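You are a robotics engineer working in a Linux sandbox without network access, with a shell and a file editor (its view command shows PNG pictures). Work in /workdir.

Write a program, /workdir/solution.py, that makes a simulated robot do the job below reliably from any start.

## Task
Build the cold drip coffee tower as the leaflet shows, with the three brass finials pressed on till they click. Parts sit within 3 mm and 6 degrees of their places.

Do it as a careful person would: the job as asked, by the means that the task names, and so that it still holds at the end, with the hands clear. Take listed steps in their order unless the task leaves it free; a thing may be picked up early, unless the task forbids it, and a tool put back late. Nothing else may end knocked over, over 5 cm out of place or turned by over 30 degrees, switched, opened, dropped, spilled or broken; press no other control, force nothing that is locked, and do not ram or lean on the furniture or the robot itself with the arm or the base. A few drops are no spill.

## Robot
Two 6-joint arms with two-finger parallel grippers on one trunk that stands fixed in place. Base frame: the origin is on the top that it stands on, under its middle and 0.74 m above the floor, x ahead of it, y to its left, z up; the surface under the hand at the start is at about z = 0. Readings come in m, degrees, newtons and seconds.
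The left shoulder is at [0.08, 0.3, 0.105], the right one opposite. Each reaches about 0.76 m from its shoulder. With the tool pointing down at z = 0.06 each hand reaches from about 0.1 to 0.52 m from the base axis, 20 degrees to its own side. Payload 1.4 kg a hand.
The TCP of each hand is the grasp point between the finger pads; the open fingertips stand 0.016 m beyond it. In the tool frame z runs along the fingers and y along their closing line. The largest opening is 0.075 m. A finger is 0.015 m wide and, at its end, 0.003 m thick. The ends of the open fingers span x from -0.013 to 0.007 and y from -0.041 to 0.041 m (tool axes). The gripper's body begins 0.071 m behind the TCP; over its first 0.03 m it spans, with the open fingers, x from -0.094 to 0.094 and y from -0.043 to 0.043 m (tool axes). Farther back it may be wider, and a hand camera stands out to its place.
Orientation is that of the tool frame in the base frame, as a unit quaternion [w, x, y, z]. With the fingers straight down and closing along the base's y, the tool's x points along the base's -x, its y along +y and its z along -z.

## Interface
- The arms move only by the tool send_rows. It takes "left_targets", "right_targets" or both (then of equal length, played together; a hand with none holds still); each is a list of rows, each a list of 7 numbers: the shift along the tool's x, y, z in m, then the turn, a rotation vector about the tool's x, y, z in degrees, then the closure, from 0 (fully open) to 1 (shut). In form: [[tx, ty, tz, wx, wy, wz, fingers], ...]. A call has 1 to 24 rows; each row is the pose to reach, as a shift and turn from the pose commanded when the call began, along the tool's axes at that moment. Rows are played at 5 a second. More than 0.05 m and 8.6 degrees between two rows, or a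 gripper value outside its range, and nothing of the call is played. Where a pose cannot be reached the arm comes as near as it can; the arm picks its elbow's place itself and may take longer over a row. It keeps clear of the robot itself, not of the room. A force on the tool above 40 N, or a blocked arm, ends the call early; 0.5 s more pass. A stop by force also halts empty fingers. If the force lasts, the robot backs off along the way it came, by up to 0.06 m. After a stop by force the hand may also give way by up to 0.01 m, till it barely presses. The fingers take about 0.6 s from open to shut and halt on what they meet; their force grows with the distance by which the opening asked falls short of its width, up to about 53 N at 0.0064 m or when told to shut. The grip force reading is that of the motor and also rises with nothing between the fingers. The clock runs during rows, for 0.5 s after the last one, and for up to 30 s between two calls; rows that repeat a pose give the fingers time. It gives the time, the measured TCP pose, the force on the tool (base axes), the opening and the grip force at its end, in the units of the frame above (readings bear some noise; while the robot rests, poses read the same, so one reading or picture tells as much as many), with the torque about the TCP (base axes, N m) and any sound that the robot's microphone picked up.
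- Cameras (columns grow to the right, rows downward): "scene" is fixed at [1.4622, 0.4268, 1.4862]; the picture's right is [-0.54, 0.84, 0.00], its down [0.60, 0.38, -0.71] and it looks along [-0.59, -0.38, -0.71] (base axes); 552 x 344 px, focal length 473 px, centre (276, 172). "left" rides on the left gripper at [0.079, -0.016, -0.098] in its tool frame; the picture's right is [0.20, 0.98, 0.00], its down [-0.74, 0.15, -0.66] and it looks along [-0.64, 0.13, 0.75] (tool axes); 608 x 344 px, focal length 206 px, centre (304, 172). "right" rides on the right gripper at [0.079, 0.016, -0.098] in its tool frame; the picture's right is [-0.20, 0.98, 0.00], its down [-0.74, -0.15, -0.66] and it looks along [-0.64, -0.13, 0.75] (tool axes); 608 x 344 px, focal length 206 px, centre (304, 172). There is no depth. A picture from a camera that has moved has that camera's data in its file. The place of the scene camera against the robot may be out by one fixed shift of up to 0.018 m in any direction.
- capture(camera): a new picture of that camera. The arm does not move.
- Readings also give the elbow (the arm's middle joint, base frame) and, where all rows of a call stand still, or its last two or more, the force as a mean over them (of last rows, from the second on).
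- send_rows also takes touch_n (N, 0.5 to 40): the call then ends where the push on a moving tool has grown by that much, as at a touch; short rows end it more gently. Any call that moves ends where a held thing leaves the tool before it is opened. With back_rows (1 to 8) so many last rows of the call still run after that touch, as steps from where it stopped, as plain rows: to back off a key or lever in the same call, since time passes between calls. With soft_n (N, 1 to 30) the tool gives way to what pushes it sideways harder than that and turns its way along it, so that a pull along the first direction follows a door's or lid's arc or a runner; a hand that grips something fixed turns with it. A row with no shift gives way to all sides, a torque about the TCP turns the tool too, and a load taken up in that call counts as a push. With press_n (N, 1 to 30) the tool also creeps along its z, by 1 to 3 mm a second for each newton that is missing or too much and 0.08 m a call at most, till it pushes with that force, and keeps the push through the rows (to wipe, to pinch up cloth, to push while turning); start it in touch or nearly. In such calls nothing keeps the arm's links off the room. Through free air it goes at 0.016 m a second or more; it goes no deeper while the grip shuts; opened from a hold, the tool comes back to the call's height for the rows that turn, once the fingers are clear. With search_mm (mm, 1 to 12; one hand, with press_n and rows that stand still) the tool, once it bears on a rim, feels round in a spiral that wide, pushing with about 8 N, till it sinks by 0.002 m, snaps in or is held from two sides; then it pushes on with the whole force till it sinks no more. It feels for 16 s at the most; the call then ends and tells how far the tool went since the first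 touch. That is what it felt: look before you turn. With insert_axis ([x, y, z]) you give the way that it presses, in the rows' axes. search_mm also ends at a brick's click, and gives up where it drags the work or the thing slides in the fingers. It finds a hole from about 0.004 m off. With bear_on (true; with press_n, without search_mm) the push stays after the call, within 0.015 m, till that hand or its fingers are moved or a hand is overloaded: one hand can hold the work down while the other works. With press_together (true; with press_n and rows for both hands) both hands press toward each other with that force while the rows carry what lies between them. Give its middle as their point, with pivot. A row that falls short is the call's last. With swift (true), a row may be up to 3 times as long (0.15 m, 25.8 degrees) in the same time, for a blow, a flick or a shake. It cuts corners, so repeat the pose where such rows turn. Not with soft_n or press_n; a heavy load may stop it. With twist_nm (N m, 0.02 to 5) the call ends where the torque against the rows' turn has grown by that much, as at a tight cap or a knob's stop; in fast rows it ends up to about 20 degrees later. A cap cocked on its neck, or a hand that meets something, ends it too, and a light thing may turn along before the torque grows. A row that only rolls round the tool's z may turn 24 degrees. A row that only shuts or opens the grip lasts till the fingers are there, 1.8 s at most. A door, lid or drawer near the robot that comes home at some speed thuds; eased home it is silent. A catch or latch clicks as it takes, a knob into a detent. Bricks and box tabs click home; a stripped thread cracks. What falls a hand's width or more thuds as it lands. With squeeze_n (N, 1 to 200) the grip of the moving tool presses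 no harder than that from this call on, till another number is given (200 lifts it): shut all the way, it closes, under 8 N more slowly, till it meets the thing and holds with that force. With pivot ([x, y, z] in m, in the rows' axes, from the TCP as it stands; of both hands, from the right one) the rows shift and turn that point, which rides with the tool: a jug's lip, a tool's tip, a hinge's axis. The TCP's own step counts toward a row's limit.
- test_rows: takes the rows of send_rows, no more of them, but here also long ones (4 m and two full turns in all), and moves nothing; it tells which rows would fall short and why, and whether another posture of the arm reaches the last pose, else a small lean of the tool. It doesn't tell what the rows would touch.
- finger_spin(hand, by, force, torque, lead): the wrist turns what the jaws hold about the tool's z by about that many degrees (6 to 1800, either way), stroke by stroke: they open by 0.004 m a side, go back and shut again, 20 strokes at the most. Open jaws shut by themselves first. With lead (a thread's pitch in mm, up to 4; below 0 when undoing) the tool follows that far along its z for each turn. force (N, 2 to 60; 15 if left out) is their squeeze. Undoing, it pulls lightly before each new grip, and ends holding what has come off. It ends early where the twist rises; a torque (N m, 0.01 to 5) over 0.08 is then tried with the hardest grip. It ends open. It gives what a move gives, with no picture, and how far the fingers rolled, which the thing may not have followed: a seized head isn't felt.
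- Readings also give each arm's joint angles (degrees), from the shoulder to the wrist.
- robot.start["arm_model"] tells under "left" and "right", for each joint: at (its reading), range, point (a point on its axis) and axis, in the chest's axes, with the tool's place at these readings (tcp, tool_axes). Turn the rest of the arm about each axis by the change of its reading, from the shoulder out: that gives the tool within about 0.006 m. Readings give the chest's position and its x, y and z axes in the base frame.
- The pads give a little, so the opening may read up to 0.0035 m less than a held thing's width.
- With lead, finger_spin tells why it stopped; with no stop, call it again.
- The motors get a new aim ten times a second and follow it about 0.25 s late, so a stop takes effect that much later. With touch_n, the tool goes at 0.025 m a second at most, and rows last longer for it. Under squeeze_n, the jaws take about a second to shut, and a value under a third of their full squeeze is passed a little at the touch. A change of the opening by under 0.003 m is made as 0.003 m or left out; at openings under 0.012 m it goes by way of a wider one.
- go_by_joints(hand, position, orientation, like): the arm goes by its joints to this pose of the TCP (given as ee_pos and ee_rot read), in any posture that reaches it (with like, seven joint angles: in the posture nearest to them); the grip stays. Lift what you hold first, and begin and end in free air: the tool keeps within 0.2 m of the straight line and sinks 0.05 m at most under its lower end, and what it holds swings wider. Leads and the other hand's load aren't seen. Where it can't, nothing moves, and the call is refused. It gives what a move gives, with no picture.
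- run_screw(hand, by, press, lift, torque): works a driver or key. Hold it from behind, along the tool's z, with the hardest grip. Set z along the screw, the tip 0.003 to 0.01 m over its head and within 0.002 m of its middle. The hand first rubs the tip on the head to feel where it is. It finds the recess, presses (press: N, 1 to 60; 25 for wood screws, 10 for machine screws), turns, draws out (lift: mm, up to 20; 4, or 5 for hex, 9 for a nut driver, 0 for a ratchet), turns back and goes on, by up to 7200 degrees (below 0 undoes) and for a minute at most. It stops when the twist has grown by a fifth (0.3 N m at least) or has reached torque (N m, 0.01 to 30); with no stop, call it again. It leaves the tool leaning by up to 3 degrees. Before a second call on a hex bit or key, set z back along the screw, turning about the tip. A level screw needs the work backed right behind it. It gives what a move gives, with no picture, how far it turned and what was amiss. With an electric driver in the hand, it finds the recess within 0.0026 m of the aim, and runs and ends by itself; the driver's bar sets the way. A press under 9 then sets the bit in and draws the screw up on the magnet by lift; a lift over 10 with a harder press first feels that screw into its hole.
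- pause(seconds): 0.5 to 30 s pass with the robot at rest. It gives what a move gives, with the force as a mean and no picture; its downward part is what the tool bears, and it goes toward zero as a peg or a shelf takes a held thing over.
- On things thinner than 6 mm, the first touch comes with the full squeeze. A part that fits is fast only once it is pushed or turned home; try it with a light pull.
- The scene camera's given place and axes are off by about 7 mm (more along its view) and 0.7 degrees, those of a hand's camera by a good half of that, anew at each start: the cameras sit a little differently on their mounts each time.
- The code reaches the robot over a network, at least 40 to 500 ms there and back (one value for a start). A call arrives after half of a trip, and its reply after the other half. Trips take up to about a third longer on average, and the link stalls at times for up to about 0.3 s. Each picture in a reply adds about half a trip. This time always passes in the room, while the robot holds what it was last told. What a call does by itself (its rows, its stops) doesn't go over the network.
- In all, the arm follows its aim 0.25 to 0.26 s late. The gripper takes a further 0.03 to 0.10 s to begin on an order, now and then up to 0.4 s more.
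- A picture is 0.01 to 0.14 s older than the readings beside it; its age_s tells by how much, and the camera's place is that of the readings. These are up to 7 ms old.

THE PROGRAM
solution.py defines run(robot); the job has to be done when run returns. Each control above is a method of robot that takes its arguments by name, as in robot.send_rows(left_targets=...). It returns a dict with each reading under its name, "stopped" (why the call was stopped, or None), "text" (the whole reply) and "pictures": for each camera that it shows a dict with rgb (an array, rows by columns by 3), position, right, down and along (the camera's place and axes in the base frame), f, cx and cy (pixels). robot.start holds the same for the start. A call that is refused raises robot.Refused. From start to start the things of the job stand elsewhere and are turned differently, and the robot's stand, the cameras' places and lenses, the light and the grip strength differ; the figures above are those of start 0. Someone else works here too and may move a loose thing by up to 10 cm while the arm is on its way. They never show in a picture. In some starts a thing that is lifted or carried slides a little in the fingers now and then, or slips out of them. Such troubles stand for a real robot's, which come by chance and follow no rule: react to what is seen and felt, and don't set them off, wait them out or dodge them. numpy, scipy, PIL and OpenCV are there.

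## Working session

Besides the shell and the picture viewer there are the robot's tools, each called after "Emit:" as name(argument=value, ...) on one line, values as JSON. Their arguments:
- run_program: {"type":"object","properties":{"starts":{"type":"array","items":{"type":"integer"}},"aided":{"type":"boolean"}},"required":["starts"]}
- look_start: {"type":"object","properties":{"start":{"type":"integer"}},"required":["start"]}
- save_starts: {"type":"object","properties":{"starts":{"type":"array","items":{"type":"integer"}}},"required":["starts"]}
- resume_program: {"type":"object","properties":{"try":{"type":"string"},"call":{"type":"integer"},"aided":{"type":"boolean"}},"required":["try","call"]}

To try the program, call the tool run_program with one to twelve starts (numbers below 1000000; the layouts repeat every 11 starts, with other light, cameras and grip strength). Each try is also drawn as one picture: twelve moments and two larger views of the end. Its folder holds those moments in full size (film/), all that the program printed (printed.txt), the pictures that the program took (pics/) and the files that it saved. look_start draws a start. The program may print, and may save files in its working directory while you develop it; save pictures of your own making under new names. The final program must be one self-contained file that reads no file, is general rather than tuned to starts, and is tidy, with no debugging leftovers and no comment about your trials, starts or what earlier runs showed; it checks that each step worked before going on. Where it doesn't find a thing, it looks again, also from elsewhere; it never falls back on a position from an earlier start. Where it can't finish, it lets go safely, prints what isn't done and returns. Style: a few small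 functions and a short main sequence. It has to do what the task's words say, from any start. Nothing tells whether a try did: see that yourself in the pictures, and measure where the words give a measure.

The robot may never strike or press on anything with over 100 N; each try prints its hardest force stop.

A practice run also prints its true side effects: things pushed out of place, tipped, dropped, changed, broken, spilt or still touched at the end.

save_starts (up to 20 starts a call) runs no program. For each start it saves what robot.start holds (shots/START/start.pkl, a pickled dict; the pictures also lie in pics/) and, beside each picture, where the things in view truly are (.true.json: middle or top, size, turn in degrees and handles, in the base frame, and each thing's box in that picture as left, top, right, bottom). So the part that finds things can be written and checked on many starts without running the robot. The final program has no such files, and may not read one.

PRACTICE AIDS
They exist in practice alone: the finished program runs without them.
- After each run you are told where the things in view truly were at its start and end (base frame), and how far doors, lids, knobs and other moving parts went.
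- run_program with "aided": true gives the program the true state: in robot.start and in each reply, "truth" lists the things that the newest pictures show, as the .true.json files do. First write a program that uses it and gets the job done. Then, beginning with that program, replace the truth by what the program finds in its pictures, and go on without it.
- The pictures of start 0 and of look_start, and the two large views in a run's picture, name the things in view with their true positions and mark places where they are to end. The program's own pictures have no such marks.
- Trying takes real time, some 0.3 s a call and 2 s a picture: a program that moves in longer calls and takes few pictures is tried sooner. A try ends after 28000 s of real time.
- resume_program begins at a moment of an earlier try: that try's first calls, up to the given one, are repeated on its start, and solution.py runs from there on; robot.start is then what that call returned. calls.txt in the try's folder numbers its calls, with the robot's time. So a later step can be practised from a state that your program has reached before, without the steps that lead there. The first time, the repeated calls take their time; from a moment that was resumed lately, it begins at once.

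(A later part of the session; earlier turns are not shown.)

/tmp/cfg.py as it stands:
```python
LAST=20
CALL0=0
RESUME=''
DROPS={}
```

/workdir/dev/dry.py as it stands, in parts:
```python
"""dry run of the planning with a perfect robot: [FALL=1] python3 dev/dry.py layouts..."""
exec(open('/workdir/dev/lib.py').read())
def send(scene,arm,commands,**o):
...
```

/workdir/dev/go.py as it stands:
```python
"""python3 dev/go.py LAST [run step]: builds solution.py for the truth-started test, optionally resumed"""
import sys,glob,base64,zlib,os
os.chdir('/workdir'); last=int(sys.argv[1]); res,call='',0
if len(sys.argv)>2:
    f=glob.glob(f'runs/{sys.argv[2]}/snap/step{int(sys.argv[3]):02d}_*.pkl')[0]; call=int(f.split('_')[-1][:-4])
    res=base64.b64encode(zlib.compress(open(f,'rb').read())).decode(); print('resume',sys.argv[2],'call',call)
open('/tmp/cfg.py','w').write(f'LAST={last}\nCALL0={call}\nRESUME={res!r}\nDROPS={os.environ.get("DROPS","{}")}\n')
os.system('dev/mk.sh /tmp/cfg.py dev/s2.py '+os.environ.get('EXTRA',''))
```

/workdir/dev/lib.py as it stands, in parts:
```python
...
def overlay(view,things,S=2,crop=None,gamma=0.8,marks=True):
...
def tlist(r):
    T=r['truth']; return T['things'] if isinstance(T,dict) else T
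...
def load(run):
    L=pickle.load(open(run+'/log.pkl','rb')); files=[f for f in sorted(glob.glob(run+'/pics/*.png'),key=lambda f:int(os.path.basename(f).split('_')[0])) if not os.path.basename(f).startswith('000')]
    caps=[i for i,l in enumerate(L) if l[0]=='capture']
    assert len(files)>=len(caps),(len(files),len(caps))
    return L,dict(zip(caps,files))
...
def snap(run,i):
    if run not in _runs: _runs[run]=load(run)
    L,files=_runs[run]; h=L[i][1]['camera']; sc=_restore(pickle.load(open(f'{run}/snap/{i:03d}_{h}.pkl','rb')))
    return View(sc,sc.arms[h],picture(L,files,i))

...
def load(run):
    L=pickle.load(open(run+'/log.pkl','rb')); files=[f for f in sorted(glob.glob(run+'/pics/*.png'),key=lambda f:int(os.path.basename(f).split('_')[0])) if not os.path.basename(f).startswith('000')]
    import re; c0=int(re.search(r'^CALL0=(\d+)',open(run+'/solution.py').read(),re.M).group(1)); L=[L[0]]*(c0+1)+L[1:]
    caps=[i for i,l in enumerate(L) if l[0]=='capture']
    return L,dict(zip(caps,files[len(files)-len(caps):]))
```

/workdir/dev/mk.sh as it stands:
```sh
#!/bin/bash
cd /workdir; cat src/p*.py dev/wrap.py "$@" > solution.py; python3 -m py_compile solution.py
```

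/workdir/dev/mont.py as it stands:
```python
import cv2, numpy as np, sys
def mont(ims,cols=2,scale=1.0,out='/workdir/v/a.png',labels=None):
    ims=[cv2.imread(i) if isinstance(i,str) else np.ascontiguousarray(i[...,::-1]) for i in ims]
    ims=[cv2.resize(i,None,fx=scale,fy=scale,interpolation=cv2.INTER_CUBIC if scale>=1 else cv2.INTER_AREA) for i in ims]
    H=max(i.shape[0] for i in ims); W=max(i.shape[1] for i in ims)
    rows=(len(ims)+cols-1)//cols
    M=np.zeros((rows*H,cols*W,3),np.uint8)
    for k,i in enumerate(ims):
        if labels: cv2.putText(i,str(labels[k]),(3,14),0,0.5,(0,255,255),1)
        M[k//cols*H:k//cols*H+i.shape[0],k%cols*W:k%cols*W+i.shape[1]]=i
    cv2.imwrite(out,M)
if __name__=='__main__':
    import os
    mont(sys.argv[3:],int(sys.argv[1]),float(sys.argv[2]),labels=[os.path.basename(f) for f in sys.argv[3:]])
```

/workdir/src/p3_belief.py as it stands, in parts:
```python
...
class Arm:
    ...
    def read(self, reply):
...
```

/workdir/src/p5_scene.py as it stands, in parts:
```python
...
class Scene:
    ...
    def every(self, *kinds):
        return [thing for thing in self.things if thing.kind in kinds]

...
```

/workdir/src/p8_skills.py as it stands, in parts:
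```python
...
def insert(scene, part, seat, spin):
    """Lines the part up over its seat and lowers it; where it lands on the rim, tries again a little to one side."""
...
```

Emit:
run_program(starts=[47,48,49,50,51,52])

```text
start 47: the program ran to its end; ended at 1595 s after 843 calls; force stops 0; side effects: none; picture: runs/030_start47/film.png
truly, at the start (base frame, m): tower base middle [0.24, -0.267, 0.012], turned 101.0 degrees; drip dish middle [0.398, -0.137, 0.008], turned 84.0 degrees; small carafe middle [0.294, -0.092, 0.044], turned 98.0 degrees; white funnel middle [0.183, -0.113, 0.012], turned 79.0 degrees; pale post middle [0.359, -0.615, 0.091], turned 86.0 degrees; dark post middle [0.356, -0.664, 0.091], turned 86.0 degrees; pale post middle [0.31, -0.611, 0.091], turned 86.0 degrees; dark post middle [0.306, -0.661, 0.091], turned 86.0 degrees; pale post middle [0.26, -0.607, 0.091], turned 86.0 degrees; dark post middle [0.256, -0.657, 0.091], turned 86.0 degrees; tower shelf middle [0.411, -0.471, 0.006], turned 96.0 degrees; tower shelf middle [0.217, -0.481, 0.006], turned 90.0 degrees; coffee cylinder middle [0.391, 0.05, 0.048], turned 94.0 degrees; red spreader middle [0.146, 0.017, 0.01], turned 101.0 degrees; water globe middle [0.4, 0.15, 0.049], turned 82.0 degrees; globe lid middle [0.144, 0.107, 0.009], turned 63.0 degrees
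truly, at the end (base frame, m): tower base middle [0.286, -0.266, 0.012], turned 101.0 degrees; drip dish middle [0.303, -0.262, 0.027], turned 65.0 degrees; small carafe middle [0.302, -0.263, 0.066], turned 65.0 degrees; pale post middle [0.347, -0.314, 0.093], turned 102.0 degrees; dark post middle [0.237, -0.276, 0.23], turned 147.0 degrees; pale post middle [0.325, -0.199, 0.093], turned 146.0 degrees; dark post middle [0.325, -0.199, 0.23], turned 162.0 degrees; pale post middle [0.236, -0.276, 0.093], turned 148.0 degrees; dark post middle [0.347, -0.314, 0.23], turned 115.0 degrees; tower shelf middle [0.286, -0.266, 0.155], turned 101.0 degrees; tower shelf middle [0.286, -0.266, 0.282], turned 101.0 degrees; coffee cylinder middle [0.302, -0.263, 0.189], turned 62.0 degrees; steel filter middle [0.302, -0.263, 0.196], turned 73.0 degrees; red spreader middle [0.302, -0.263, 0.239], turned -38.0 degrees; water globe middle [0.303, -0.263, 0.321], turned 46.0 degrees; globe lid middle [0.302, -0.263, 0.372], turned -47.0 degrees
lower shelf: the shelf is not where it was
upper shelf: the shelf is not where it was
upper shelf: there is no way to hold the shelf
upper shelf: there is no way to hold the shelf
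upper shelf: there is no way to hold the shelf
The tower is built.

start 48: the program ran to its end; ended at 1532 s after 778 calls; force stops 0; side effects: none; picture: runs/030_start48/film.png
truly, at the start (base frame, m): tower base middle [0.253, -0.288, 0.012], turned 87.0 degrees; drip dish middle [0.451, -0.189, 0.008], turned 92.0 degrees; small carafe middle [0.277, -0.106, 0.044], turned 70.0 degrees; white funnel middle [0.159, -0.109, 0.012], turned 74.0 degrees; pale post middle [0.243, -0.641, 0.091], turned 96.0 degrees; dark post middle [0.248, -0.691, 0.091], turned 96.0 degrees; pale post middle [0.193, -0.646, 0.091], turned 96.0 degrees; dark post middle [0.198, -0.696, 0.091], turned 96.0 degrees; pale post middle [0.144, -0.651, 0.091], turned 96.0 degrees; dark post middle [0.148, -0.701, 0.091], turned 96.0 degrees; tower shelf middle [0.397, -0.514, 0.006], turned 84.0 degrees; tower shelf middle [0.19, -0.507, 0.006], turned 91.0 degrees; coffee cylinder middle [0.443, -0.058, 0.048], turned 75.0 degrees; steel filter middle [0.297, 0.019, 0.031], turned 65.0 degrees; red spreader middle [0.191, 0.018, 0.01], turned 71.0 degrees; water globe middle [0.408, 0.143, 0.049], turned 69.0 degrees
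truly, at the end (base frame, m): tower base middle [0.283, -0.277, 0.012], turned 67.0 degrees; drip dish middle [0.298, -0.284, 0.027], turned 147.0 degrees; small carafe middle [0.299, -0.284, 0.066], turned 34.0 degrees; pale post middle [0.307, -0.351, 0.093], turned 96.0 degrees; dark post middle [0.306, -0.351, 0.23], turned -96.0 degrees; pale post middle [0.236, -0.258, 0.093], turned 158.0 degrees; dark post middle [0.353, -0.243, 0.23], turned -113.0 degrees; pale post middle [0.353, -0.243, 0.093], turned 112.0 degrees; dark post middle [0.236, -0.258, 0.23], turned -127.0 degrees; tower shelf middle [0.283, -0.278, 0.282], turned 67.0 degrees; tower shelf middle [0.301, -0.3, 0.155], turned -173.0 degrees; coffee cylinder middle [0.298, -0.284, 0.189], turned 54.0 degrees; steel filter middle [0.299, -0.283, 0.196], turned 13.0 degrees; red spreader middle [0.299, -0.284, 0.239], turned 2.0 degrees; water globe middle [0.298, -0.284, 0.321], turned 15.0 degrees; globe lid middle [0.298, -0.283, 0.372], turned 4.0 degrees
drip dish: the drip dish is not where it was
The tower is built.

start 49: the program ran to its end; ended at 1192 s after 773 calls; force stops 0; side effects: none; picture: runs/030_start49/film.png
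truly, at the start (base frame, m): tower base middle [0.231, -0.28, 0.012], turned 100.0 degrees; drip dish middle [0.335, -0.112, 0.008], turned 84.0 degrees; small carafe middle [0.196, -0.09, 0.044], turned 98.0 degrees; white funnel middle [0.003, -0.172, 0.012], turned 61.0 degrees; pale post middle [0.164, -0.597, 0.091], turned 92.0 degrees; dark post middle [0.166, -0.647, 0.091], turned 92.0 degrees; pale post middle [0.114, -0.599, 0.091], turned 92.0 degrees; dark post middle [0.116, -0.649, 0.091], turned 92.0 degrees; pale post middle [0.064, -0.6, 0.091], turned 92.0 degrees; dark post middle [0.066, -0.65, 0.091], turned 92.0 degrees; tower shelf middle [0.299, -0.496, 0.006], turned 87.0 degrees; tower shelf middle [0.108, -0.475, 0.006], turned 90.0 degrees; coffee cylinder middle [0.314, -0.013, 0.048], turned 93.0 degrees; steel filter middle [0.21, 0.017, 0.031], turned 78.0 degrees; water globe middle [0.325, 0.098, 0.049], turned 62.0 degrees; drip needle middle [0.018, -0.653, 0.065], turned 92.0 degrees
truly, at the end (base frame, m): tower base middle [0.272, -0.28, 0.012], turned 100.0 degrees; drip dish middle [0.289, -0.277, 0.027], turned 48.0 degrees; small carafe middle [0.288, -0.277, 0.066], turned 48.0 degrees; pale post middle [0.221, -0.289, 0.093], turned -155.0 degrees; dark post middle [0.331, -0.329, 0.23], turned -78.0 degrees; dark post middle [0.312, -0.213, 0.23], turned -80.0 degrees; pale post middle [0.331, -0.33, 0.093], turned -108.0 degrees; dark post middle [0.221, -0.289, 0.23], turned -123.0 degrees; tower shelf middle [0.272, -0.28, 0.282], turned 100.0 degrees; tower shelf middle [0.271, -0.28, 0.155], turned 100.0 degrees; coffee cylinder middle [0.288, -0.277, 0.189], turned 59.0 degrees; steel filter middle [0.289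, -0.276, 0.196], turned 27.0 degrees; red spreader middle [0.289, -0.277, 0.239], turned -34.0 degrees; water globe middle [0.288, -0.277, 0.321], turned 14.0 degrees; globe lid middle [0.287, -0.277, 0.372], turned -65.0 degrees; drip needle middle [0.287, -0.276, 0.338], turned -140.0 degrees
lower shelf: the shelf is not where it was
The tower is built.

start 50: the program ran to its end; ended at 1373 s after 818 calls; force stops 1, the hardest at 40 N; side effects: none; picture: runs/030_start50/film.png
truly, at the start (base frame, m): tower base middle [0.305, -0.274, 0.012], turned 92.0 degrees; drip dish middle [0.394, -0.122, 0.008], turned 94.0 degrees; small carafe middle [0.291, -0.117, 0.044], turned 73.0 degrees; white funnel middle [0.199, -0.107, 0.012], turned 81.0 degrees; pale post middle [0.268, -0.6, 0.091], turned 92.0 degrees; dark post middle [0.27, -0.65, 0.091], turned 92.0 degrees; pale post middle [0.218, -0.602, 0.091], turned 92.0 degrees; dark post middle [0.22, -0.652, 0.091], turned 92.0 degrees; pale post middle [0.168, -0.604, 0.091], turned 92.0 degrees; dark post middle [0.17, -0.654, 0.091], turned 92.0 degrees; tower shelf middle [0.396, -0.493, 0.006], turned 93.0 degrees; tower shelf middle [0.184, -0.465, 0.006], turned 90.0 degrees; coffee cylinder middle [0.416, -0.024, 0.048], turned 101.0 degrees; steel filter middle [0.333, 0.008, 0.031], turned 97.0 degrees; red spreader middle [0.155, 0.013, 0.01], turned 110.0 degrees; water globe middle [0.395, 0.108, 0.049], turned 114.0 degrees
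truly, at the end (base frame, m): tower base middle [0.305, -0.274, 0.012], turned 92.0 degrees; drip dish middle [0.322, -0.274, 0.027], turned 67.0 degrees; small carafe middle [0.322, -0.274, 0.066], turned 32.0 degrees; pale post middle [0.358, -0.331, 0.093], turned 93.0 degrees; dark post middle [0.254, -0.276, 0.23], turned 155.0 degrees; dark post middle [0.353, -0.213, 0.23], turned 153.0 degrees; pale post middle [0.254, -0.276, 0.093], turned 168.0 degrees; dark post middle [0.358, -0.331, 0.23], turned 122.0 degrees; tower shelf middle [0.305, -0.274, 0.282], turned 92.0 degrees; tower shelf middle [0.331, -0.288, 0.155], turned -148.0 degrees; coffee cylinder middle [0.322, -0.273, 0.189], turned 59.0 degrees; steel filter middle [0.323, -0.272, 0.196], turned 55.0 degrees; red spreader middle [0.322, -0.274, 0.239], turned -55.0 degrees; water globe middle [0.321, -0.274, 0.321], turned 72.0 degrees; globe lid middle [0.322, -0.274, 0.372], turned 33.0 degrees; drip needle middle [0.321, -0.274, 0.338], turned 163.0 degrees
lower shelf: stopped in row 1 (right hand): the force on the tool passed its limit at 40 N (the readings are from after the stop); the commanded pose is now the measured one
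finial 3: the finial is not where it was
The tower is built.

start 51: the program ran to its end; ended at 1149 s after 731 calls; force stops 0; side effects: none; picture: runs/030_start51/film.png
truly, at the start (base frame, m): tower base middle [0.26, -0.216, 0.012], turned 96.0 degrees; drip dish middle [0.404, -0.051, 0.008], turned 74.0 degrees; small carafe middle [0.438, -0.177, 0.044], turned 86.0 degrees; white funnel middle [0.19, -0.057, 0.012], turned 87.0 degrees; pale post middle [0.305, -0.578, 0.091], turned 120.0 degrees; dark post middle [0.33, -0.621, 0.091], turned 120.0 degrees; pale post middle [0.262, -0.603, 0.091], turned 120.0 degrees; dark post middle [0.287, -0.646, 0.091], turned 120.0 degrees; pale post middle [0.219, -0.628, 0.091], turned 120.0 degrees; dark post middle [0.244, -0.671, 0.091], turned 120.0 degrees; tower shelf middle [0.447, -0.346, 0.006], turned 83.0 degrees; tower shelf middle [0.226, -0.43, 0.006], turned 97.0 degrees; coffee cylinder middle [0.488, 0.07, 0.048], turned 94.0 degrees; steel filter middle [0.371, 0.051, 0.031], turned 117.0 degrees; red spreader middle [0.27, 0.026, 0.01], turned 60.0 degrees; water globe middle [0.47, 0.159, 0.049], turned 88.0 degrees
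truly, at the end (base frame, m): tower base middle [0.262, -0.215, 0.012], turned 78.0 degrees; drip dish middle [0.279, -0.218, 0.027], turned 31.0 degrees; small carafe middle [0.277, -0.219, 0.066], turned 92.0 degrees; pale post middle [0.212, -0.205, 0.093], turned -148.0 degrees; dark post middle [0.3, -0.283, 0.23], turned -100.0 degrees; pale post middle [0.323, -0.168, 0.093], turned 155.0 degrees; dark post middle [0.324, -0.168, 0.23], turned -100.0 degrees; pale post middle [0.3, -0.283, 0.093], turned -102.0 degrees; dark post middle [0.212, -0.205, 0.23], turned -100.0 degrees; tower shelf middle [0.262, -0.216, 0.282], turned 78.0 degrees; tower shelf middle [0.283, -0.235, 0.155], turned -162.0 degrees; coffee cylinder middle [0.277, -0.219, 0.189], turned 70.0 degrees; steel filter middle [0.277, -0.218, 0.196], turned 94.0 degrees; water globe middle [0.279, -0.219, 0.321], turned 106.0 degrees; globe lid middle [0.278, -0.22, 0.372], turned 17.0 degrees; drip needle middle [0.278, -0.22, 0.338], turned -133.0 degrees
The tower is built.

start 52: the program ran to its end; ended at 1767 s after 932 calls; force stops 0; side effects: none; picture: runs/030_start52/film.png
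truly, at the start (base frame, m): tower base middle [0.245, -0.266, 0.012], turned 95.0 degrees; drip dish middle [0.429, -0.214, 0.008], turned 107.0 degrees; small carafe middle [0.274, -0.114, 0.044], turned 106.0 degrees; white funnel middle [0.111, -0.158, 0.012], turned 81.0 degrees; pale post middle [0.354, -0.635, 0.091], turned 78.0 degrees; dark post middle [0.344, -0.684, 0.091], turned 78.0 degrees; pale post middle [0.305, -0.625, 0.091], turned 78.0 degrees; dark post middle [0.295, -0.673, 0.091], turned 78.0 degrees; pale post middle [0.257, -0.614, 0.091], turned 78.0 degrees; dark post middle [0.246, -0.663, 0.091], turned 78.0 degrees; tower shelf middle [0.42, -0.451, 0.006], turned 91.0 degrees; tower shelf middle [0.182, -0.468, 0.006], turned 99.0 degrees; coffee cylinder middle [0.435, -0.042, 0.048], turned 94.0 degrees; red spreader middle [0.102, -0.073, 0.01], turned 100.0 degrees; water globe middle [0.373, 0.141, 0.049], turned 112.0 degrees; globe lid middle [0.158, 0.077, 0.009], turned 94.0 degrees
truly, at the end (base frame, m): tower base middle [0.277, -0.237, 0.012], turned 75.0 degrees; drip dish middle [0.293, -0.241, 0.027], turned 93.0 degrees; small carafe middle [0.292, -0.241, 0.066], turned 75.0 degrees; pale post middle [0.311, -0.308, 0.093], turned 105.0 degrees; dark post middle [0.227, -0.225, 0.23], turned 167.0 degrees; pale post middle [0.227, -0.224, 0.093], turned 151.0 degrees; dark post middle [0.34, -0.194, 0.23], turned 137.0 degrees; pale post middle [0.341, -0.194, 0.093], turned 119.0 degrees; dark post middle [0.311, -0.307, 0.23], turned 104.0 degrees; tower shelf middle [0.277, -0.238, 0.282], turned 75.0 degrees; tower shelf middle [0.297, -0.258, 0.155], turned -165.0 degrees; coffee cylinder middle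 [0.293, -0.242, 0.189], turned 81.0 degrees; steel filter middle [0.294, -0.242, 0.196], turned 56.0 degrees; water globe middle [0.293, -0.241, 0.321], turned 110.0 degrees; globe lid middle [0.293, -0.242, 0.372], turned 1.0 degrees; drip needle middle [0.293, -0.242, 0.338], turned 150.0 degrees
upper shelf: the shelf has slid in the fingers
upper shelf: the shelf needs another hold
upper shelf: the part has slipped out of the fingers
globe: the part has slipped out of the fingers
globe: the globe is not where it was
globe: the globe is not where it was
globe: the globe is not where it was
globe: the globe is not where it was
The tower is built.
```

View /workdir/runs/030_start50/film.png

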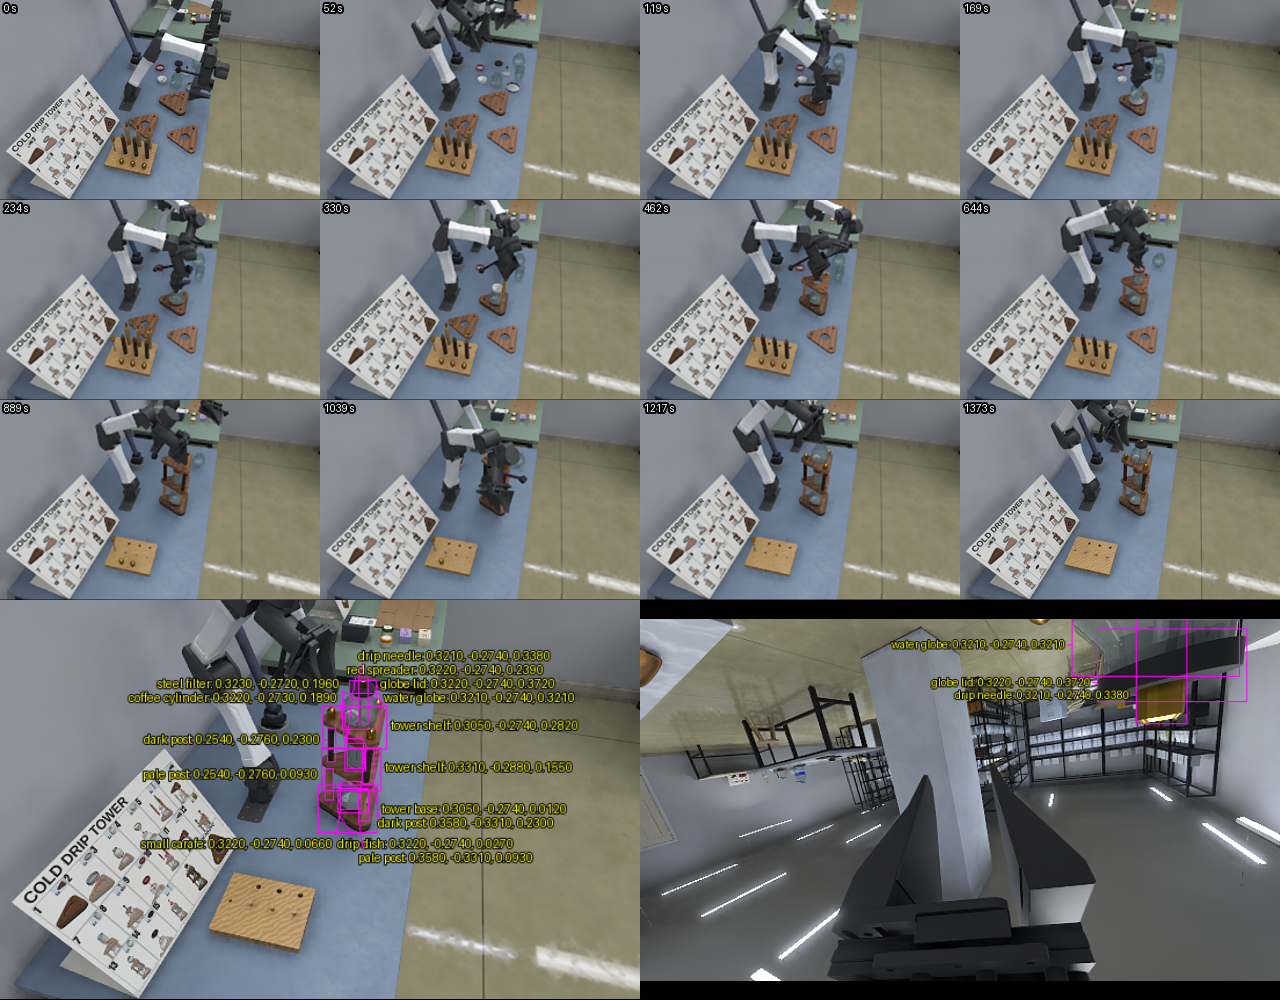

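```bash
cd /workdir; ls runs/030_start50/ runs/030_start50/pics | head -30; grep -n -i "stop" runs/030_start50/calls.txt | head; cat runs/030_start50/pics/$(ls runs/030_start50/pics | grep json | sed -n 40p)
```

```text
runs/030_start50/:
calls.txt
film
film.png
pics
printed.txt
solution.py

runs/030_start50/pics:
000_left.json
000_left.png
000_right.json
000_right.png
000_scene.json
000_scene.png
002_right.json
002_right.png
006_right.json
006_right.png
008_right.json
008_right.png
011_right.json
011_right.png
015_right.json
015_right.png
018_right.json
018_right.png
020_right.json
020_right.png
024_left.json
{"position": [0.2117, -0.2713, 0.1793], "right": [0.0623, 0.9968, 0.0512], "down": [0.4556, -0.074, 0.8871], "along": [0.888, -0.032, -0.4587], "f": 206.2, "cx": 304.0, "cy": 172.0, "age_s": 0.042}
```

```bash
cd /workdir; awk '$2>385 && $2<500 {printf "%s:%s:%s ", $1,$2,substr($4,1,3)}' runs/030_start50/calls.txt; echo; cat > dev/pv.py <<'EOF'
"""python3 dev/pv.py run first last [cols]: montage of the program's pictures between two calls"""
import sys,glob,os,cv2
sys.path.insert(0,'/workdir/dev'); os.chdir('/workdir')
from mont import mont
run,a,b=sys.argv[1],int(sys.argv[2]),int(sys.argv[3]); ims=[]
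for f in sorted(glob.glob(f'runs/{run}/pics/*.png'),key=lambda f:int(os.path.basename(f).split('_')[0])):
    n=int(os.path.basename(f).split('_')[0])
    if a<=n<=b:
        im=cv2.imread(f)[...,::-1].copy(); cv2.putText(im,os.path.basename(f)[:-4],(4,22),0,0.8,(255,255,0),2); ims.append(cv2.resize(im,None,fx=0.66,fy=0.66,interpolation=cv2.INTER_AREA))
mont(ims,int(sys.argv[4]) if len(sys.argv)>4 else 4,1)
EOF
ls runs/030_start50/pics | grep png | awk -F_ '$1>225 && $1<300' | tr '\n' ' '
```

```text
209:385.1:cap 210:387.1:sen 211:388.1:sen 212:388.4:cap 213:388.8:cap 214:392.1:sen 215:392.3:cap 216:392.7:cap 217:394.8:sen 218:398.5:sen 219:398.8:cap 220:399.2:cap 221:405.4:sen 222:406.4:sen 223:408.0:sen 224:413.5:sen 225:413.8:cap 226:415.5:sen 227:415.7:cap 228:417.2:sen 229:418.2:sen 230:419.2:sen 231:420.6:sen 232:422.8:sen 233:423.8:sen 234:425.2:sen 235:426.2:sen 236:426.5:cap 237:428.2:sen 238:428.5:cap 239:430.0:sen 240:431.0:sen 241:431.9:sen 242:433.1:sen 243:434.5:sen 244:436.3:sen 245:436.5:cap 246:442.7:sen 247:443.6:sen 248:449.0:sen 249:449.3:cap 250:449.7:cap 251:452.8:sen 252:453.8:sen 253:454.8:sen 254:455.0:cap 255:455.4:cap 256:458.5:sen 257:458.8:cap 258:459.2:cap 259:461.9:sen 260:462.1:cap 261:462.6:cap 262:464.6:sen 263:466.4:sen 264:466.7:cap 265:467.1:cap 266:472.6:sen 267:474.1:sen 268:477.4:sen 269:477.7:cap 270:479.5:sen 271:479.7:cap 272:481.4:sen 273:482.9:sen 274:484.9:sen 275:485.2:cap 276:489.3:sen 277:495.1:sen 278:496.0:sen 279:496.3:cap 280:496.7:cap 281:499.3:sen 
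229_right.png 235_right.png 236_left.png 240_right.png 241_left.png 244_right.png 245_left.png 248_right.png 249_left.png 252_right.png 253_left.png 259_right.png 261_right.png 270_right.png 272_right.png 280_right.png 284_right.png 285_left.png 289_right.png 290_left.png 292_right.png 293_left.png 296_right.png 297_left.png 
```

```bash
cd /workdir; python3 dev/pv.py 030_start50 259 280 3
```

```text
(no output)
```

View /workdir/v/a.png

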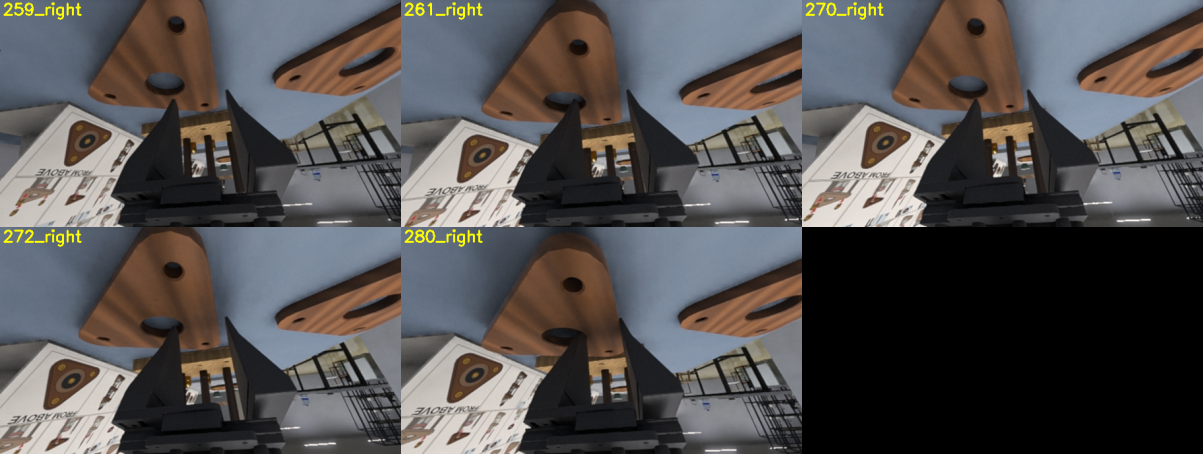

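```bash
cd /workdir; cp solution.py /workdir/dev/final_v1.py; python3 dev/go.py 20
```

```text
(no output)
```

Emit:
run_program(starts=[47,50,52], aided=true)

```text
start 47: the program ran to its end; ended at 1586 s after 837 calls; force stops 0; side effects: none; picture: runs/031_start47/film.png
truly, at the start (base frame, m): tower base middle [0.24, -0.267, 0.012], turned 101.0 degrees; drip dish middle [0.398, -0.137, 0.008], turned 84.0 degrees; small carafe middle [0.294, -0.092, 0.044], turned 98.0 degrees; white funnel middle [0.183, -0.113, 0.012], turned 79.0 degrees; pale post middle [0.359, -0.615, 0.091], turned 86.0 degrees; dark post middle [0.356, -0.664, 0.091], turned 86.0 degrees; pale post middle [0.31, -0.611, 0.091], turned 86.0 degrees; dark post middle [0.306, -0.661, 0.091], turned 86.0 degrees; pale post middle [0.26, -0.607, 0.091], turned 86.0 degrees; dark post middle [0.256, -0.657, 0.091], turned 86.0 degrees; tower shelf middle [0.411, -0.471, 0.006], turned 96.0 degrees; tower shelf middle [0.217, -0.481, 0.006], turned 90.0 degrees; coffee cylinder middle [0.391, 0.05, 0.048], turned 94.0 degrees; red spreader middle [0.146, 0.017, 0.01], turned 101.0 degrees; water globe middle [0.4, 0.15, 0.049], turned 82.0 degrees; globe lid middle [0.144, 0.107, 0.009], turned 63.0 degrees
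truly, at the end (base frame, m): tower base middle [0.27, -0.254, 0.012], turned 80.0 degrees; drip dish middle [0.286, -0.256, 0.027], turned 73.0 degrees; small carafe middle [0.286, -0.257, 0.066], turned 71.0 degrees; white funnel middle [0.286, -0.258, 0.114], turned 23.0 degrees; pale post middle [0.309, -0.321, 0.093], turned 111.0 degrees; dark post middle [0.22, -0.245, 0.23], turned 155.0 degrees; pale post middle [0.22, -0.245, 0.093], turned 156.0 degrees; dark post middle [0.331, -0.206, 0.23], turned 141.0 degrees; pale post middle [0.33, -0.206, 0.093], turned 125.0 degrees; dark post middle [0.309, -0.322, 0.23], turned 111.0 degrees; tower shelf middle [0.27, -0.255, 0.282], turned 79.0 degrees; tower shelf middle [0.27, -0.254, 0.155], turned 79.0 degrees; coffee cylinder middle [0.286, -0.258, 0.189], turned 56.0 degrees; steel filter middle [0.287, -0.258, 0.196], turned 67.0 degrees; red spreader middle [0.286, -0.258, 0.239], turned -47.0 degrees; water globe middle [0.287, -0.257, 0.321], turned 40.0 degrees
carafe: the carafe is not where it was
upper shelf: the shelf has slid in the fingers
The tower is built.
cpu 178 real 988

start 50: the program ran to its end; ended at 1477 s after 821 calls; force stops 0; side effects: tower board on the floor; picture: runs/031_start50/film.png
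truly, at the start (base frame, m): tower base middle [0.305, -0.274, 0.012], turned 92.0 degrees; drip dish middle [0.394, -0.122, 0.008], turned 94.0 degrees; small carafe middle [0.291, -0.117, 0.044], turned 73.0 degrees; white funnel middle [0.199, -0.107, 0.012], turned 81.0 degrees; pale post middle [0.268, -0.6, 0.091], turned 92.0 degrees; dark post middle [0.27, -0.65, 0.091], turned 92.0 degrees; pale post middle [0.218, -0.602, 0.091], turned 92.0 degrees; dark post middle [0.22, -0.652, 0.091], turned 92.0 degrees; pale post middle [0.168, -0.604, 0.091], turned 92.0 degrees; dark post middle [0.17, -0.654, 0.091], turned 92.0 degrees; tower shelf middle [0.396, -0.493, 0.006], turned 93.0 degrees; tower shelf middle [0.184, -0.465, 0.006], turned 90.0 degrees; coffee cylinder middle [0.416, -0.024, 0.048], turned 101.0 degrees; steel filter middle [0.333, 0.008, 0.031], turned 97.0 degrees; red spreader middle [0.155, 0.013, 0.01], turned 110.0 degrees; water globe middle [0.395, 0.108, 0.049], turned 114.0 degrees
truly, at the end (base frame, m): tower base middle [0.305, -0.274, 0.012], turned 92.0 degrees; drip dish middle [0.323, -0.274, 0.027], turned 66.0 degrees; small carafe middle [0.321, -0.272, 0.066], turned 32.0 degrees; pale post middle [0.358, -0.33, 0.093], turned 88.0 degrees; dark post middle [0.254, -0.276, 0.23], turned 154.0 degrees; pale post middle [0.254, -0.276, 0.093], turned 151.0 degrees; dark post middle [0.352, -0.213, 0.23], turned 154.0 degrees; dark post middle [0.358, -0.33, 0.23], turned 123.0 degrees; tower shelf middle [0.305, -0.274, 0.282], turned 93.0 degrees; tower shelf middle [0.33, -0.287, 0.155], turned -148.0 degrees; coffee cylinder middle [0.321, -0.273, 0.189], turned 59.0 degrees; steel filter middle [0.322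, -0.272, 0.196], turned 54.0 degrees; red spreader middle [0.321, -0.272, 0.239], turned -55.0 degrees; water globe middle [0.135, 0.103, 0.043], turned -35.0 degrees; drip needle middle [0.343, -0.271, 0.291], turned -142.0 degrees; brass finial middle [0.358, -0.33, 0.302], turned -147.0 degrees
needle: the part has slipped out of the fingers
needle: the lid is not where it was
needle: the lid is not where it was
needle: the lid is not where it was
needle: the lid is not where it was
needle: the lid is not where it was
needle: the lid is not where it was
needle: the needle is not in its place
Not done: needle
cpu 157 real 919

start 52: the program ran to its end; ended at 1752 s after 884 calls; force stops 0; side effects: none; picture: runs/031_start52/film.png
truly, at the start (base frame, m): tower base middle [0.245, -0.266, 0.012], turned 95.0 degrees; drip dish middle [0.429, -0.214, 0.008], turned 107.0 degrees; small carafe middle [0.274, -0.114, 0.044], turned 106.0 degrees; white funnel middle [0.111, -0.158, 0.012], turned 81.0 degrees; pale post middle [0.354, -0.635, 0.091], turned 78.0 degrees; dark post middle [0.344, -0.684, 0.091], turned 78.0 degrees; pale post middle [0.305, -0.625, 0.091], turned 78.0 degrees; dark post middle [0.295, -0.673, 0.091], turned 78.0 degrees; pale post middle [0.257, -0.614, 0.091], turned 78.0 degrees; dark post middle [0.246, -0.663, 0.091], turned 78.0 degrees; tower shelf middle [0.42, -0.451, 0.006], turned 91.0 degrees; tower shelf middle [0.182, -0.468, 0.006], turned 99.0 degrees; coffee cylinder middle [0.435, -0.042, 0.048], turned 94.0 degrees; red spreader middle [0.102, -0.073, 0.01], turned 100.0 degrees; water globe middle [0.373, 0.141, 0.049], turned 112.0 degrees; globe lid middle [0.158, 0.077,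 0.009], turned 94.0 degrees
truly, at the end (base frame, m): tower base middle [0.267, -0.241, 0.012], turned 75.0 degrees; drip dish middle [0.283, -0.245, 0.027], turned 94.0 degrees; small carafe middle [0.283, -0.245, 0.066], turned 77.0 degrees; pale post middle [0.3, -0.311, 0.093], turned 105.0 degrees; dark post middle [0.217, -0.227, 0.23], turned 165.0 degrees; pale post middle [0.217, -0.227, 0.093], turned 152.0 degrees; dark post middle [0.331, -0.198, 0.23], turned 137.0 degrees; pale post middle [0.331, -0.198, 0.093], turned 119.0 degrees; dark post middle [0.299, -0.311, 0.23], turned 103.0 degrees; tower shelf middle [0.266, -0.241, 0.282], turned 75.0 degrees; tower shelf middle [0.286, -0.262, 0.155], turned -165.0 degrees; coffee cylinder middle [0.282, -0.244, 0.189], turned 73.0 degrees; steel filter middle [0.281, -0.243, 0.196], turned 56.0 degrees; red spreader middle [0.283, -0.244, 0.239], turned -21.0 degrees; water globe middle [0.283, -0.245, 0.321], turned 81.0 degrees; globe lid middle [0.282, -0.245, 0.372], turned 2.0 degrees
coffee cylinder: the part has slipped out of the fingers
filter: the filter is not where it was
filter: the filter is not to be found
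upper shelf: the part has slipped out of the fingers
The tower is built.
cpu 241 real 1097
```

```bash
cd /workdir; sed -n '/STEP needle/,$p' runs/031_start50/say.txt | cut -c1-270; grep -n "pick\|closed" runs/031_start50/say.txt | sed -n '19,21p' | cut -c1-200
```

```text
[685 1185s 717r] STEP needle
[686 1192s 719r] choose needle [80.      1.1826  0.6412] [ 0.1256 -0.6593  0.0037] 2
[690 1202s 722r] pick [ nan 0.69] [ -2.2  -0.5  37.1   2.6  27.8 -11.5]
[692 1204s 723r] pick [ nan 0.73] [-0.5 -0.1 13.7  3.9  0.1  1.2]
[696 1209s 725r] closed 0.0189 [ 0.3  0.5  0.1  3.3  1.1 -2.9]
[697 1212s 727r] STOPPED stopped in row 10 (right hand): the held thing left the tool; the commanded pose is now the measured one
[697 1212s 727r] TROUBLE needle the part has slipped out of the fingers 
[710 1234s 741r] find need:0.83@0.128,-0.659,0.004 L2 need:0.76@0.122,-0.663,0.003 L5* need:0.62@0.108,-0.679,0.022 L20* need:0.48@0.102,-0.609,0.024 L86 need:0.40@0.049,-0.696,-0.001 L89* need:0.38@0.102,-0.608,0.016 L83* need:0.37@0.217,-0.728,0.024 L86 need:0.33@0.05
[711 1240s 742r] choose needle [80.      1.1821  0.6413] [ 0.1287 -0.6592  0.0037] 2
[715 1248s 746r] pick [0.7 0.7] [-3.6 -1.6 36.3  0.3 23.4 -2.3]
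[717 1250s 747r] pick [0.8 0.8] [ 0.3  3.1 15.1  8.7 -2.2 -1.2]
[723 1257s 749r] closed 0.0186 [ 1.3 -0.8  0.5 -0.2 -5.4 -1.9]
[725 1260s 751r] lifted 0.0186 0.88 [ 1.3  0.1 -0.  -1.2  8.4  1.2]
[726 1267s 758r] TEXT heard: thud, thud
[730 1275s 774r] hover [ nan 0.66 0.   0.46] [ -8.  -19.3  93.5] 12.4 sd [2.5 3.7 2.3] lag [ 0.1 -0.7 -1.2 -5.   0.1 -0. ]
[730 1275s 774r] TROUBLE needle the lid is not where it was 
[732 1285s 784r] TEXT heard: thud
[733 1288s 785r] TEXT heard: thud
[738 1298s 793r] hover [ nan 0.77 0.12 0.77] [ -5.6 -14.7 118.8] 5.5 sd [2.4 2.9 1.3] lag [-0.4 -0.  -0.1 -0.7 -0.4  0.2]
[738 1298s 793r] TROUBLE needle the lid is not where it was 
[746 1320s 808r] hover [ nan 0.64 0.21 0.77] [ -0.4  -0.6 117.9] 2.5 sd [3.2 3.6 1.6] lag [-0.5 -0.4  0.3 -1.2 -0.6 -0.3]
[746 1320s 808r] TROUBLE needle the lid is not where it was 
[754 1344s 824r] hover [ nan 0.68 0.   0.92] [  5.8   2.5 122.3] 1.5 sd [4.1 4.3 2.1] lag [ 0.1  0.1 -0.6  0.4  0.   0.5]
[754 1344s 824r] TROUBLE needle the lid is not where it was 
[762 1366s 839r] hover [ nan 0.68 0.24 0.9 ] [ -6.4  -2.1 114.1] 2.5 sd [4.3 5.  2.3] lag [ 0.  -0.1 -0.1 -0.7 -0.  -0.3]
[762 1366s 839r] TROUBLE needle the lid is not where it was 
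[770 1388s 854r] hover [ nan 0.68 0.19 0.53] [  0.   -3.9 120.5] 0.8 sd [4.7 5.5 2.4] lag [-0.4 -0.   0.3 -1.1 -0.6  0.5]
[770 1388s 854r] TROUBLE needle the lid is not where it was 
[778 1409s 866r] hover [ nan 0.75 0.5  0.8 ] [ -3.1  -2.2 118.5] 3.8 sd [2.3 3.7 1.2] lag [ 0.   0.1 -0.4 -0.1 -0.  -0.2]
[781 1411s 869r] near [ nan 0.73 0.5  0.73] [  0.7  -0.7 109.2] 1.0 sd [1.9 3.  1. ] lag [-0.  -0.1  0.2 -0.5 -0.2 -0.4]
[785 1422s 876r] near2 [ nan 0.73 0.08 0.74] [ -1.7  -0.6 109.9] 0.5 sd [1.3 2.  0.7] lag [-0.  -0.1  0.2 -0.5 -0.1 -0.4]
[790 1426s 881r] near [ nan 0.76 0.04 0.72] [ -1.5  -0.6 107.7] 0.4 sd [1.3 2.1 0.7] lag [-0.2  0.1 -0.4 -0.1 -0.4 -0.2]
[793 1430s 884r] near2 [ nan 0.75 0.02 0.78] [ -1.9  -0.5 108.1] 0.6 sd [1.3 2.1 0.7] lag [-0.2 -0.  -0.1 -0.3 -0.4 -0.2]
[796 1433s 887r] near [ nan 0.75 0.12 0.81] [ -0.4  -0.1 107.6] 0.3 sd [1.3 2.2 0.7] lag [-0.3 -0.4  0.8 -1.4 -0.4  0.2]
[799 1437s 891r] near2 [ nan 0.74 0.06 0.68] [ -0.1  -0.4 107.5] 0.4 sd [1.3 2.1 0.7] lag [-0.3 -0.4  0.8 -1.5 -0.4  0.2]
[802 1441s 894r] down [ nan 0.76 0.11 0.76] [ 0.4 -0.3 90.9] 0.1 sd [1.6 2.2 0.7] lag [-0.4 -0.2  0.3 -1.1 -0.6  0.2]
[805 1445s 898r] down [0.37 0.7  0.1  0.81] [-0.2  0.7 60.8] 0.3 sd [1.6 2.2 0.6] lag [-0.1  0.1 -0.3 -0.1 -0.1 -0.3]
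[808 1449s 903r] down [0.18 0.73 0.1  0.6 ] [-0.2 -0.7 32.4] 0.2 sd [1.6 2.2 0.7] lag [-0.  -0.1 -0.1 -0.4 -0.1 -0.3]
[811 1454s 908r] down [0.19 0.78 0.16 0.39] [ 0.7 -3.5 -1.3] 0.4 sd [1.4 2.1 0.7] lag [-0.3 -0.3  0.2 -0.9 -0.3  0. ]
[815 1460s 913r] after [0.24 0.1  0.08 0.1 ] [0. 0. 0.] 0.0 sd [3.1 3.  2. ] lag [-0.2  0.1 -0.1  0.  -0.3  0. ]
[815 1460s 913r] TROUBLE needle the needle is not in its place 
84:[204 387s 229r] pick [0.7 0.7] [ 1.  -4.3 32.3 -9.2 -1.1  5.4]
85:[207 390s 231r] pick [0.65 0.65] [ 2.3 -1.9  9.4 -4.7 -1.9 -4.5]
86:[212 396s 233r] closed 0.036 [-0.6  1.2  1.3 10.8  3.9  0.8]
```

View /workdir/runs/031_start50/film.png

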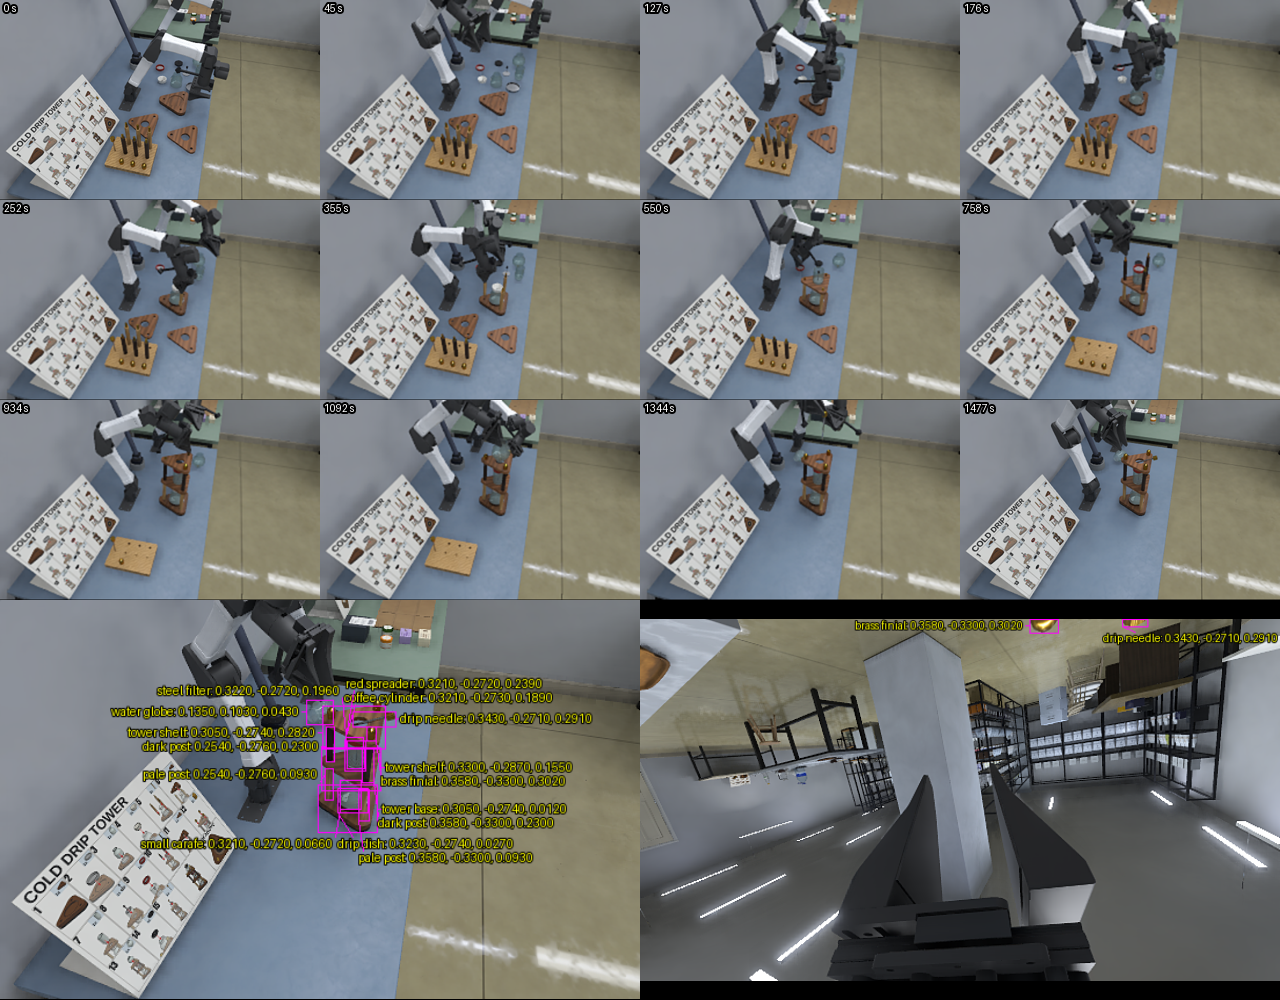

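```bash
cd /workdir; export OMP_NUM_THREADS=1; cat > /tmp/c.py <<'EOF'
exec(open('/workdir/dev/lib.py').read())
run='runs/031_start50'; L,files=load(run)
ims=[]
for i in (690,692,715,717,725,729,730):
    if i in files:
        v=snap(run,i); sc=v.scene; ims.append(overlay(v,sc.every('needle','rack'),1))
        print(i,[(t['name'],t['centre'],t.get('tilt')) for t in tlist(L[i][2]) if 'needle' in t['name']])
mont(ims,3,1)
for i in list(range(691,700))+list(range(716,729)):
    n,kw,r=L[i]
    if n=='send_rows': print(i,[k[:1] for k in kw],len(list(kw.values())[0]),np.array(list(kw.values())[0][-1]).round(3),r['right_ee_pos'],r['right_ft_force'],r['right_ft_torque'],r['right_opening'])
EOF
python3 /tmp/c.py
```

```text
690 []
692 []
715 []
717 []
725 []
729 []
730 []
691 ['r'] 3 [ 0.025  0.002  0.004 -0.425  0.435 -1.624  0.493] [0.1146, -0.6519, 0.1452] [0.1, 0.4, 1.7] [0.03, 0.01, 0.02] 0.0381
693 ['r'] 2 [ 0.014  0.001  0.002  0.051  0.228 -0.003  0.493] [0.1126, -0.653, 0.1317] [1.1, 1.5, 1.9] [0.1, -0.04, -0.02] 0.0381
694 ['r'] 1 [ 0.     0.002 -0.    -0.06  -0.155 -0.16   0.493] [0.1135, -0.6521, 0.13] [-1.0, 1.0, 0.7] [0.06, -0.04, 0.0] 0.0381
695 ['r'] 1 [-0.001 -0.    -0.    -0.22  -0.321  0.491  0.493] [0.1137, -0.6525, 0.1315] [0.4, -0.5, 0.6] [0.07, 0.06, 0.03] 0.0381
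696 ['r'] 2 [-0. -0.  0.  0. -0.  0.  1.] [0.1137, -0.6526, 0.1315] [-0.2, 0.0, 0.5] [-0.01, 0.02, -0.02] 0.0189
697 ['r'] 10 [-0.038 -0.003 -0.007 -0.009  0.28   0.034  1.   ] [0.1148, -0.6516, 0.1676] [-0.1, 0.1, 0.1] [-0.01, 0.02, 0.0] 0.0
698 ['r'] 2 [-0.     0.     0.     0.    -0.    -0.     0.787] [0.1145, -0.6517, 0.1675] [-0.2, -0.3, 0.2] [-0.01, -0.03, -0.02] 0.0159
699 ['r'] 5 [-0.02  -0.002 -0.004 -0.001 -0.001  0.003  0.787] [0.1145, -0.6517, 0.1852] [-0.6, -1.4, 0.0] [-0.08, 0.0, -0.03] 0.0159
716 ['r'] 3 [ 0.025  0.     0.005  0.057  0.335 -1.283  0.493] [0.1155, -0.6548, 0.1462] [0.1, 3.1, -0.5] [0.04, -0.06, -0.04] 0.0381
718 ['r'] 1 [ 0.005  0.001 -0.002 -0.322  0.465  0.096  0.493] [0.1139, -0.6527, 0.142] [1.0, 1.0, 1.7] [0.06, -0.02, -0.01] 0.0381
719 ['r'] 2 [ 0.01   0.001  0.002 -0.131 -0.111 -0.047  0.493] [0.1148, -0.6532, 0.1311] [0.3, 0.0, 1.8] [0.06, 0.03, -0.01] 0.0381
720 ['r'] 1 [-0.002 -0.001 -0.001  0.57  -0.116 -0.055  0.493] [0.1134, -0.6529, 0.1319] [1.3, -0.7, 0.3] [-0.05, -0.02, 0.01] 0.0381
721 ['r'] 1 [-0.002  0.     0.001 -0.074 -0.568  0.299  0.493] [0.1135, -0.6528, 0.1337] [0.0, -1.1, -0.3] [0.0, 0.02, -0.02] 0.0381
722 ['r'] 2 [ 0.     0.    -0.    -0.029  0.144 -0.324  0.493] [0.1135, -0.6528, 0.1337] [0.5, -0.4, 0.2] [0.0, 0.0, 0.01] 0.0381
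723 ['r'] 2 [-0.  0.  0. -0.  0.  0.  1.] [0.1136, -0.6527, 0.1332] [0.2, -0.2, 0.3] [-0.03, -0.01, 0.01] 0.0186
724 ['r'] 11 [-0.039 -0.004 -0.007 -0.001 -0.003  0.008  1.   ] [0.1157, -0.6447, 0.1494] [-0.4, 0.8, -3.6] [-0.13, -0.05, 0.0] 0.0186
726 ['r'] 24 [ -0.33    0.261  -0.359 -74.262  -7.6    -8.922   1.   ] [0.3147, -0.2743, 0.4926] [1.9, -1.6, 2.2] [-0.02, 0.18, -0.01] 0.0186
727 ['l'] 24 [ -0.067  -0.421  -0.019  67.949 -68.623  84.771   0.84 ] [0.3154, -0.2743, 0.4936] [0.7, 0.7, -1.7] [0.02, 0.19, -0.03] 0.0186
728 ['l'] 9 [ -0.141  -0.018   0.109  -2.696 -27.311  29.33    0.84 ] [0.3158, -0.2739, 0.495] [0.5, -1.0, -2.4] [0.0, 0.12, 0.01] 0.0186
```

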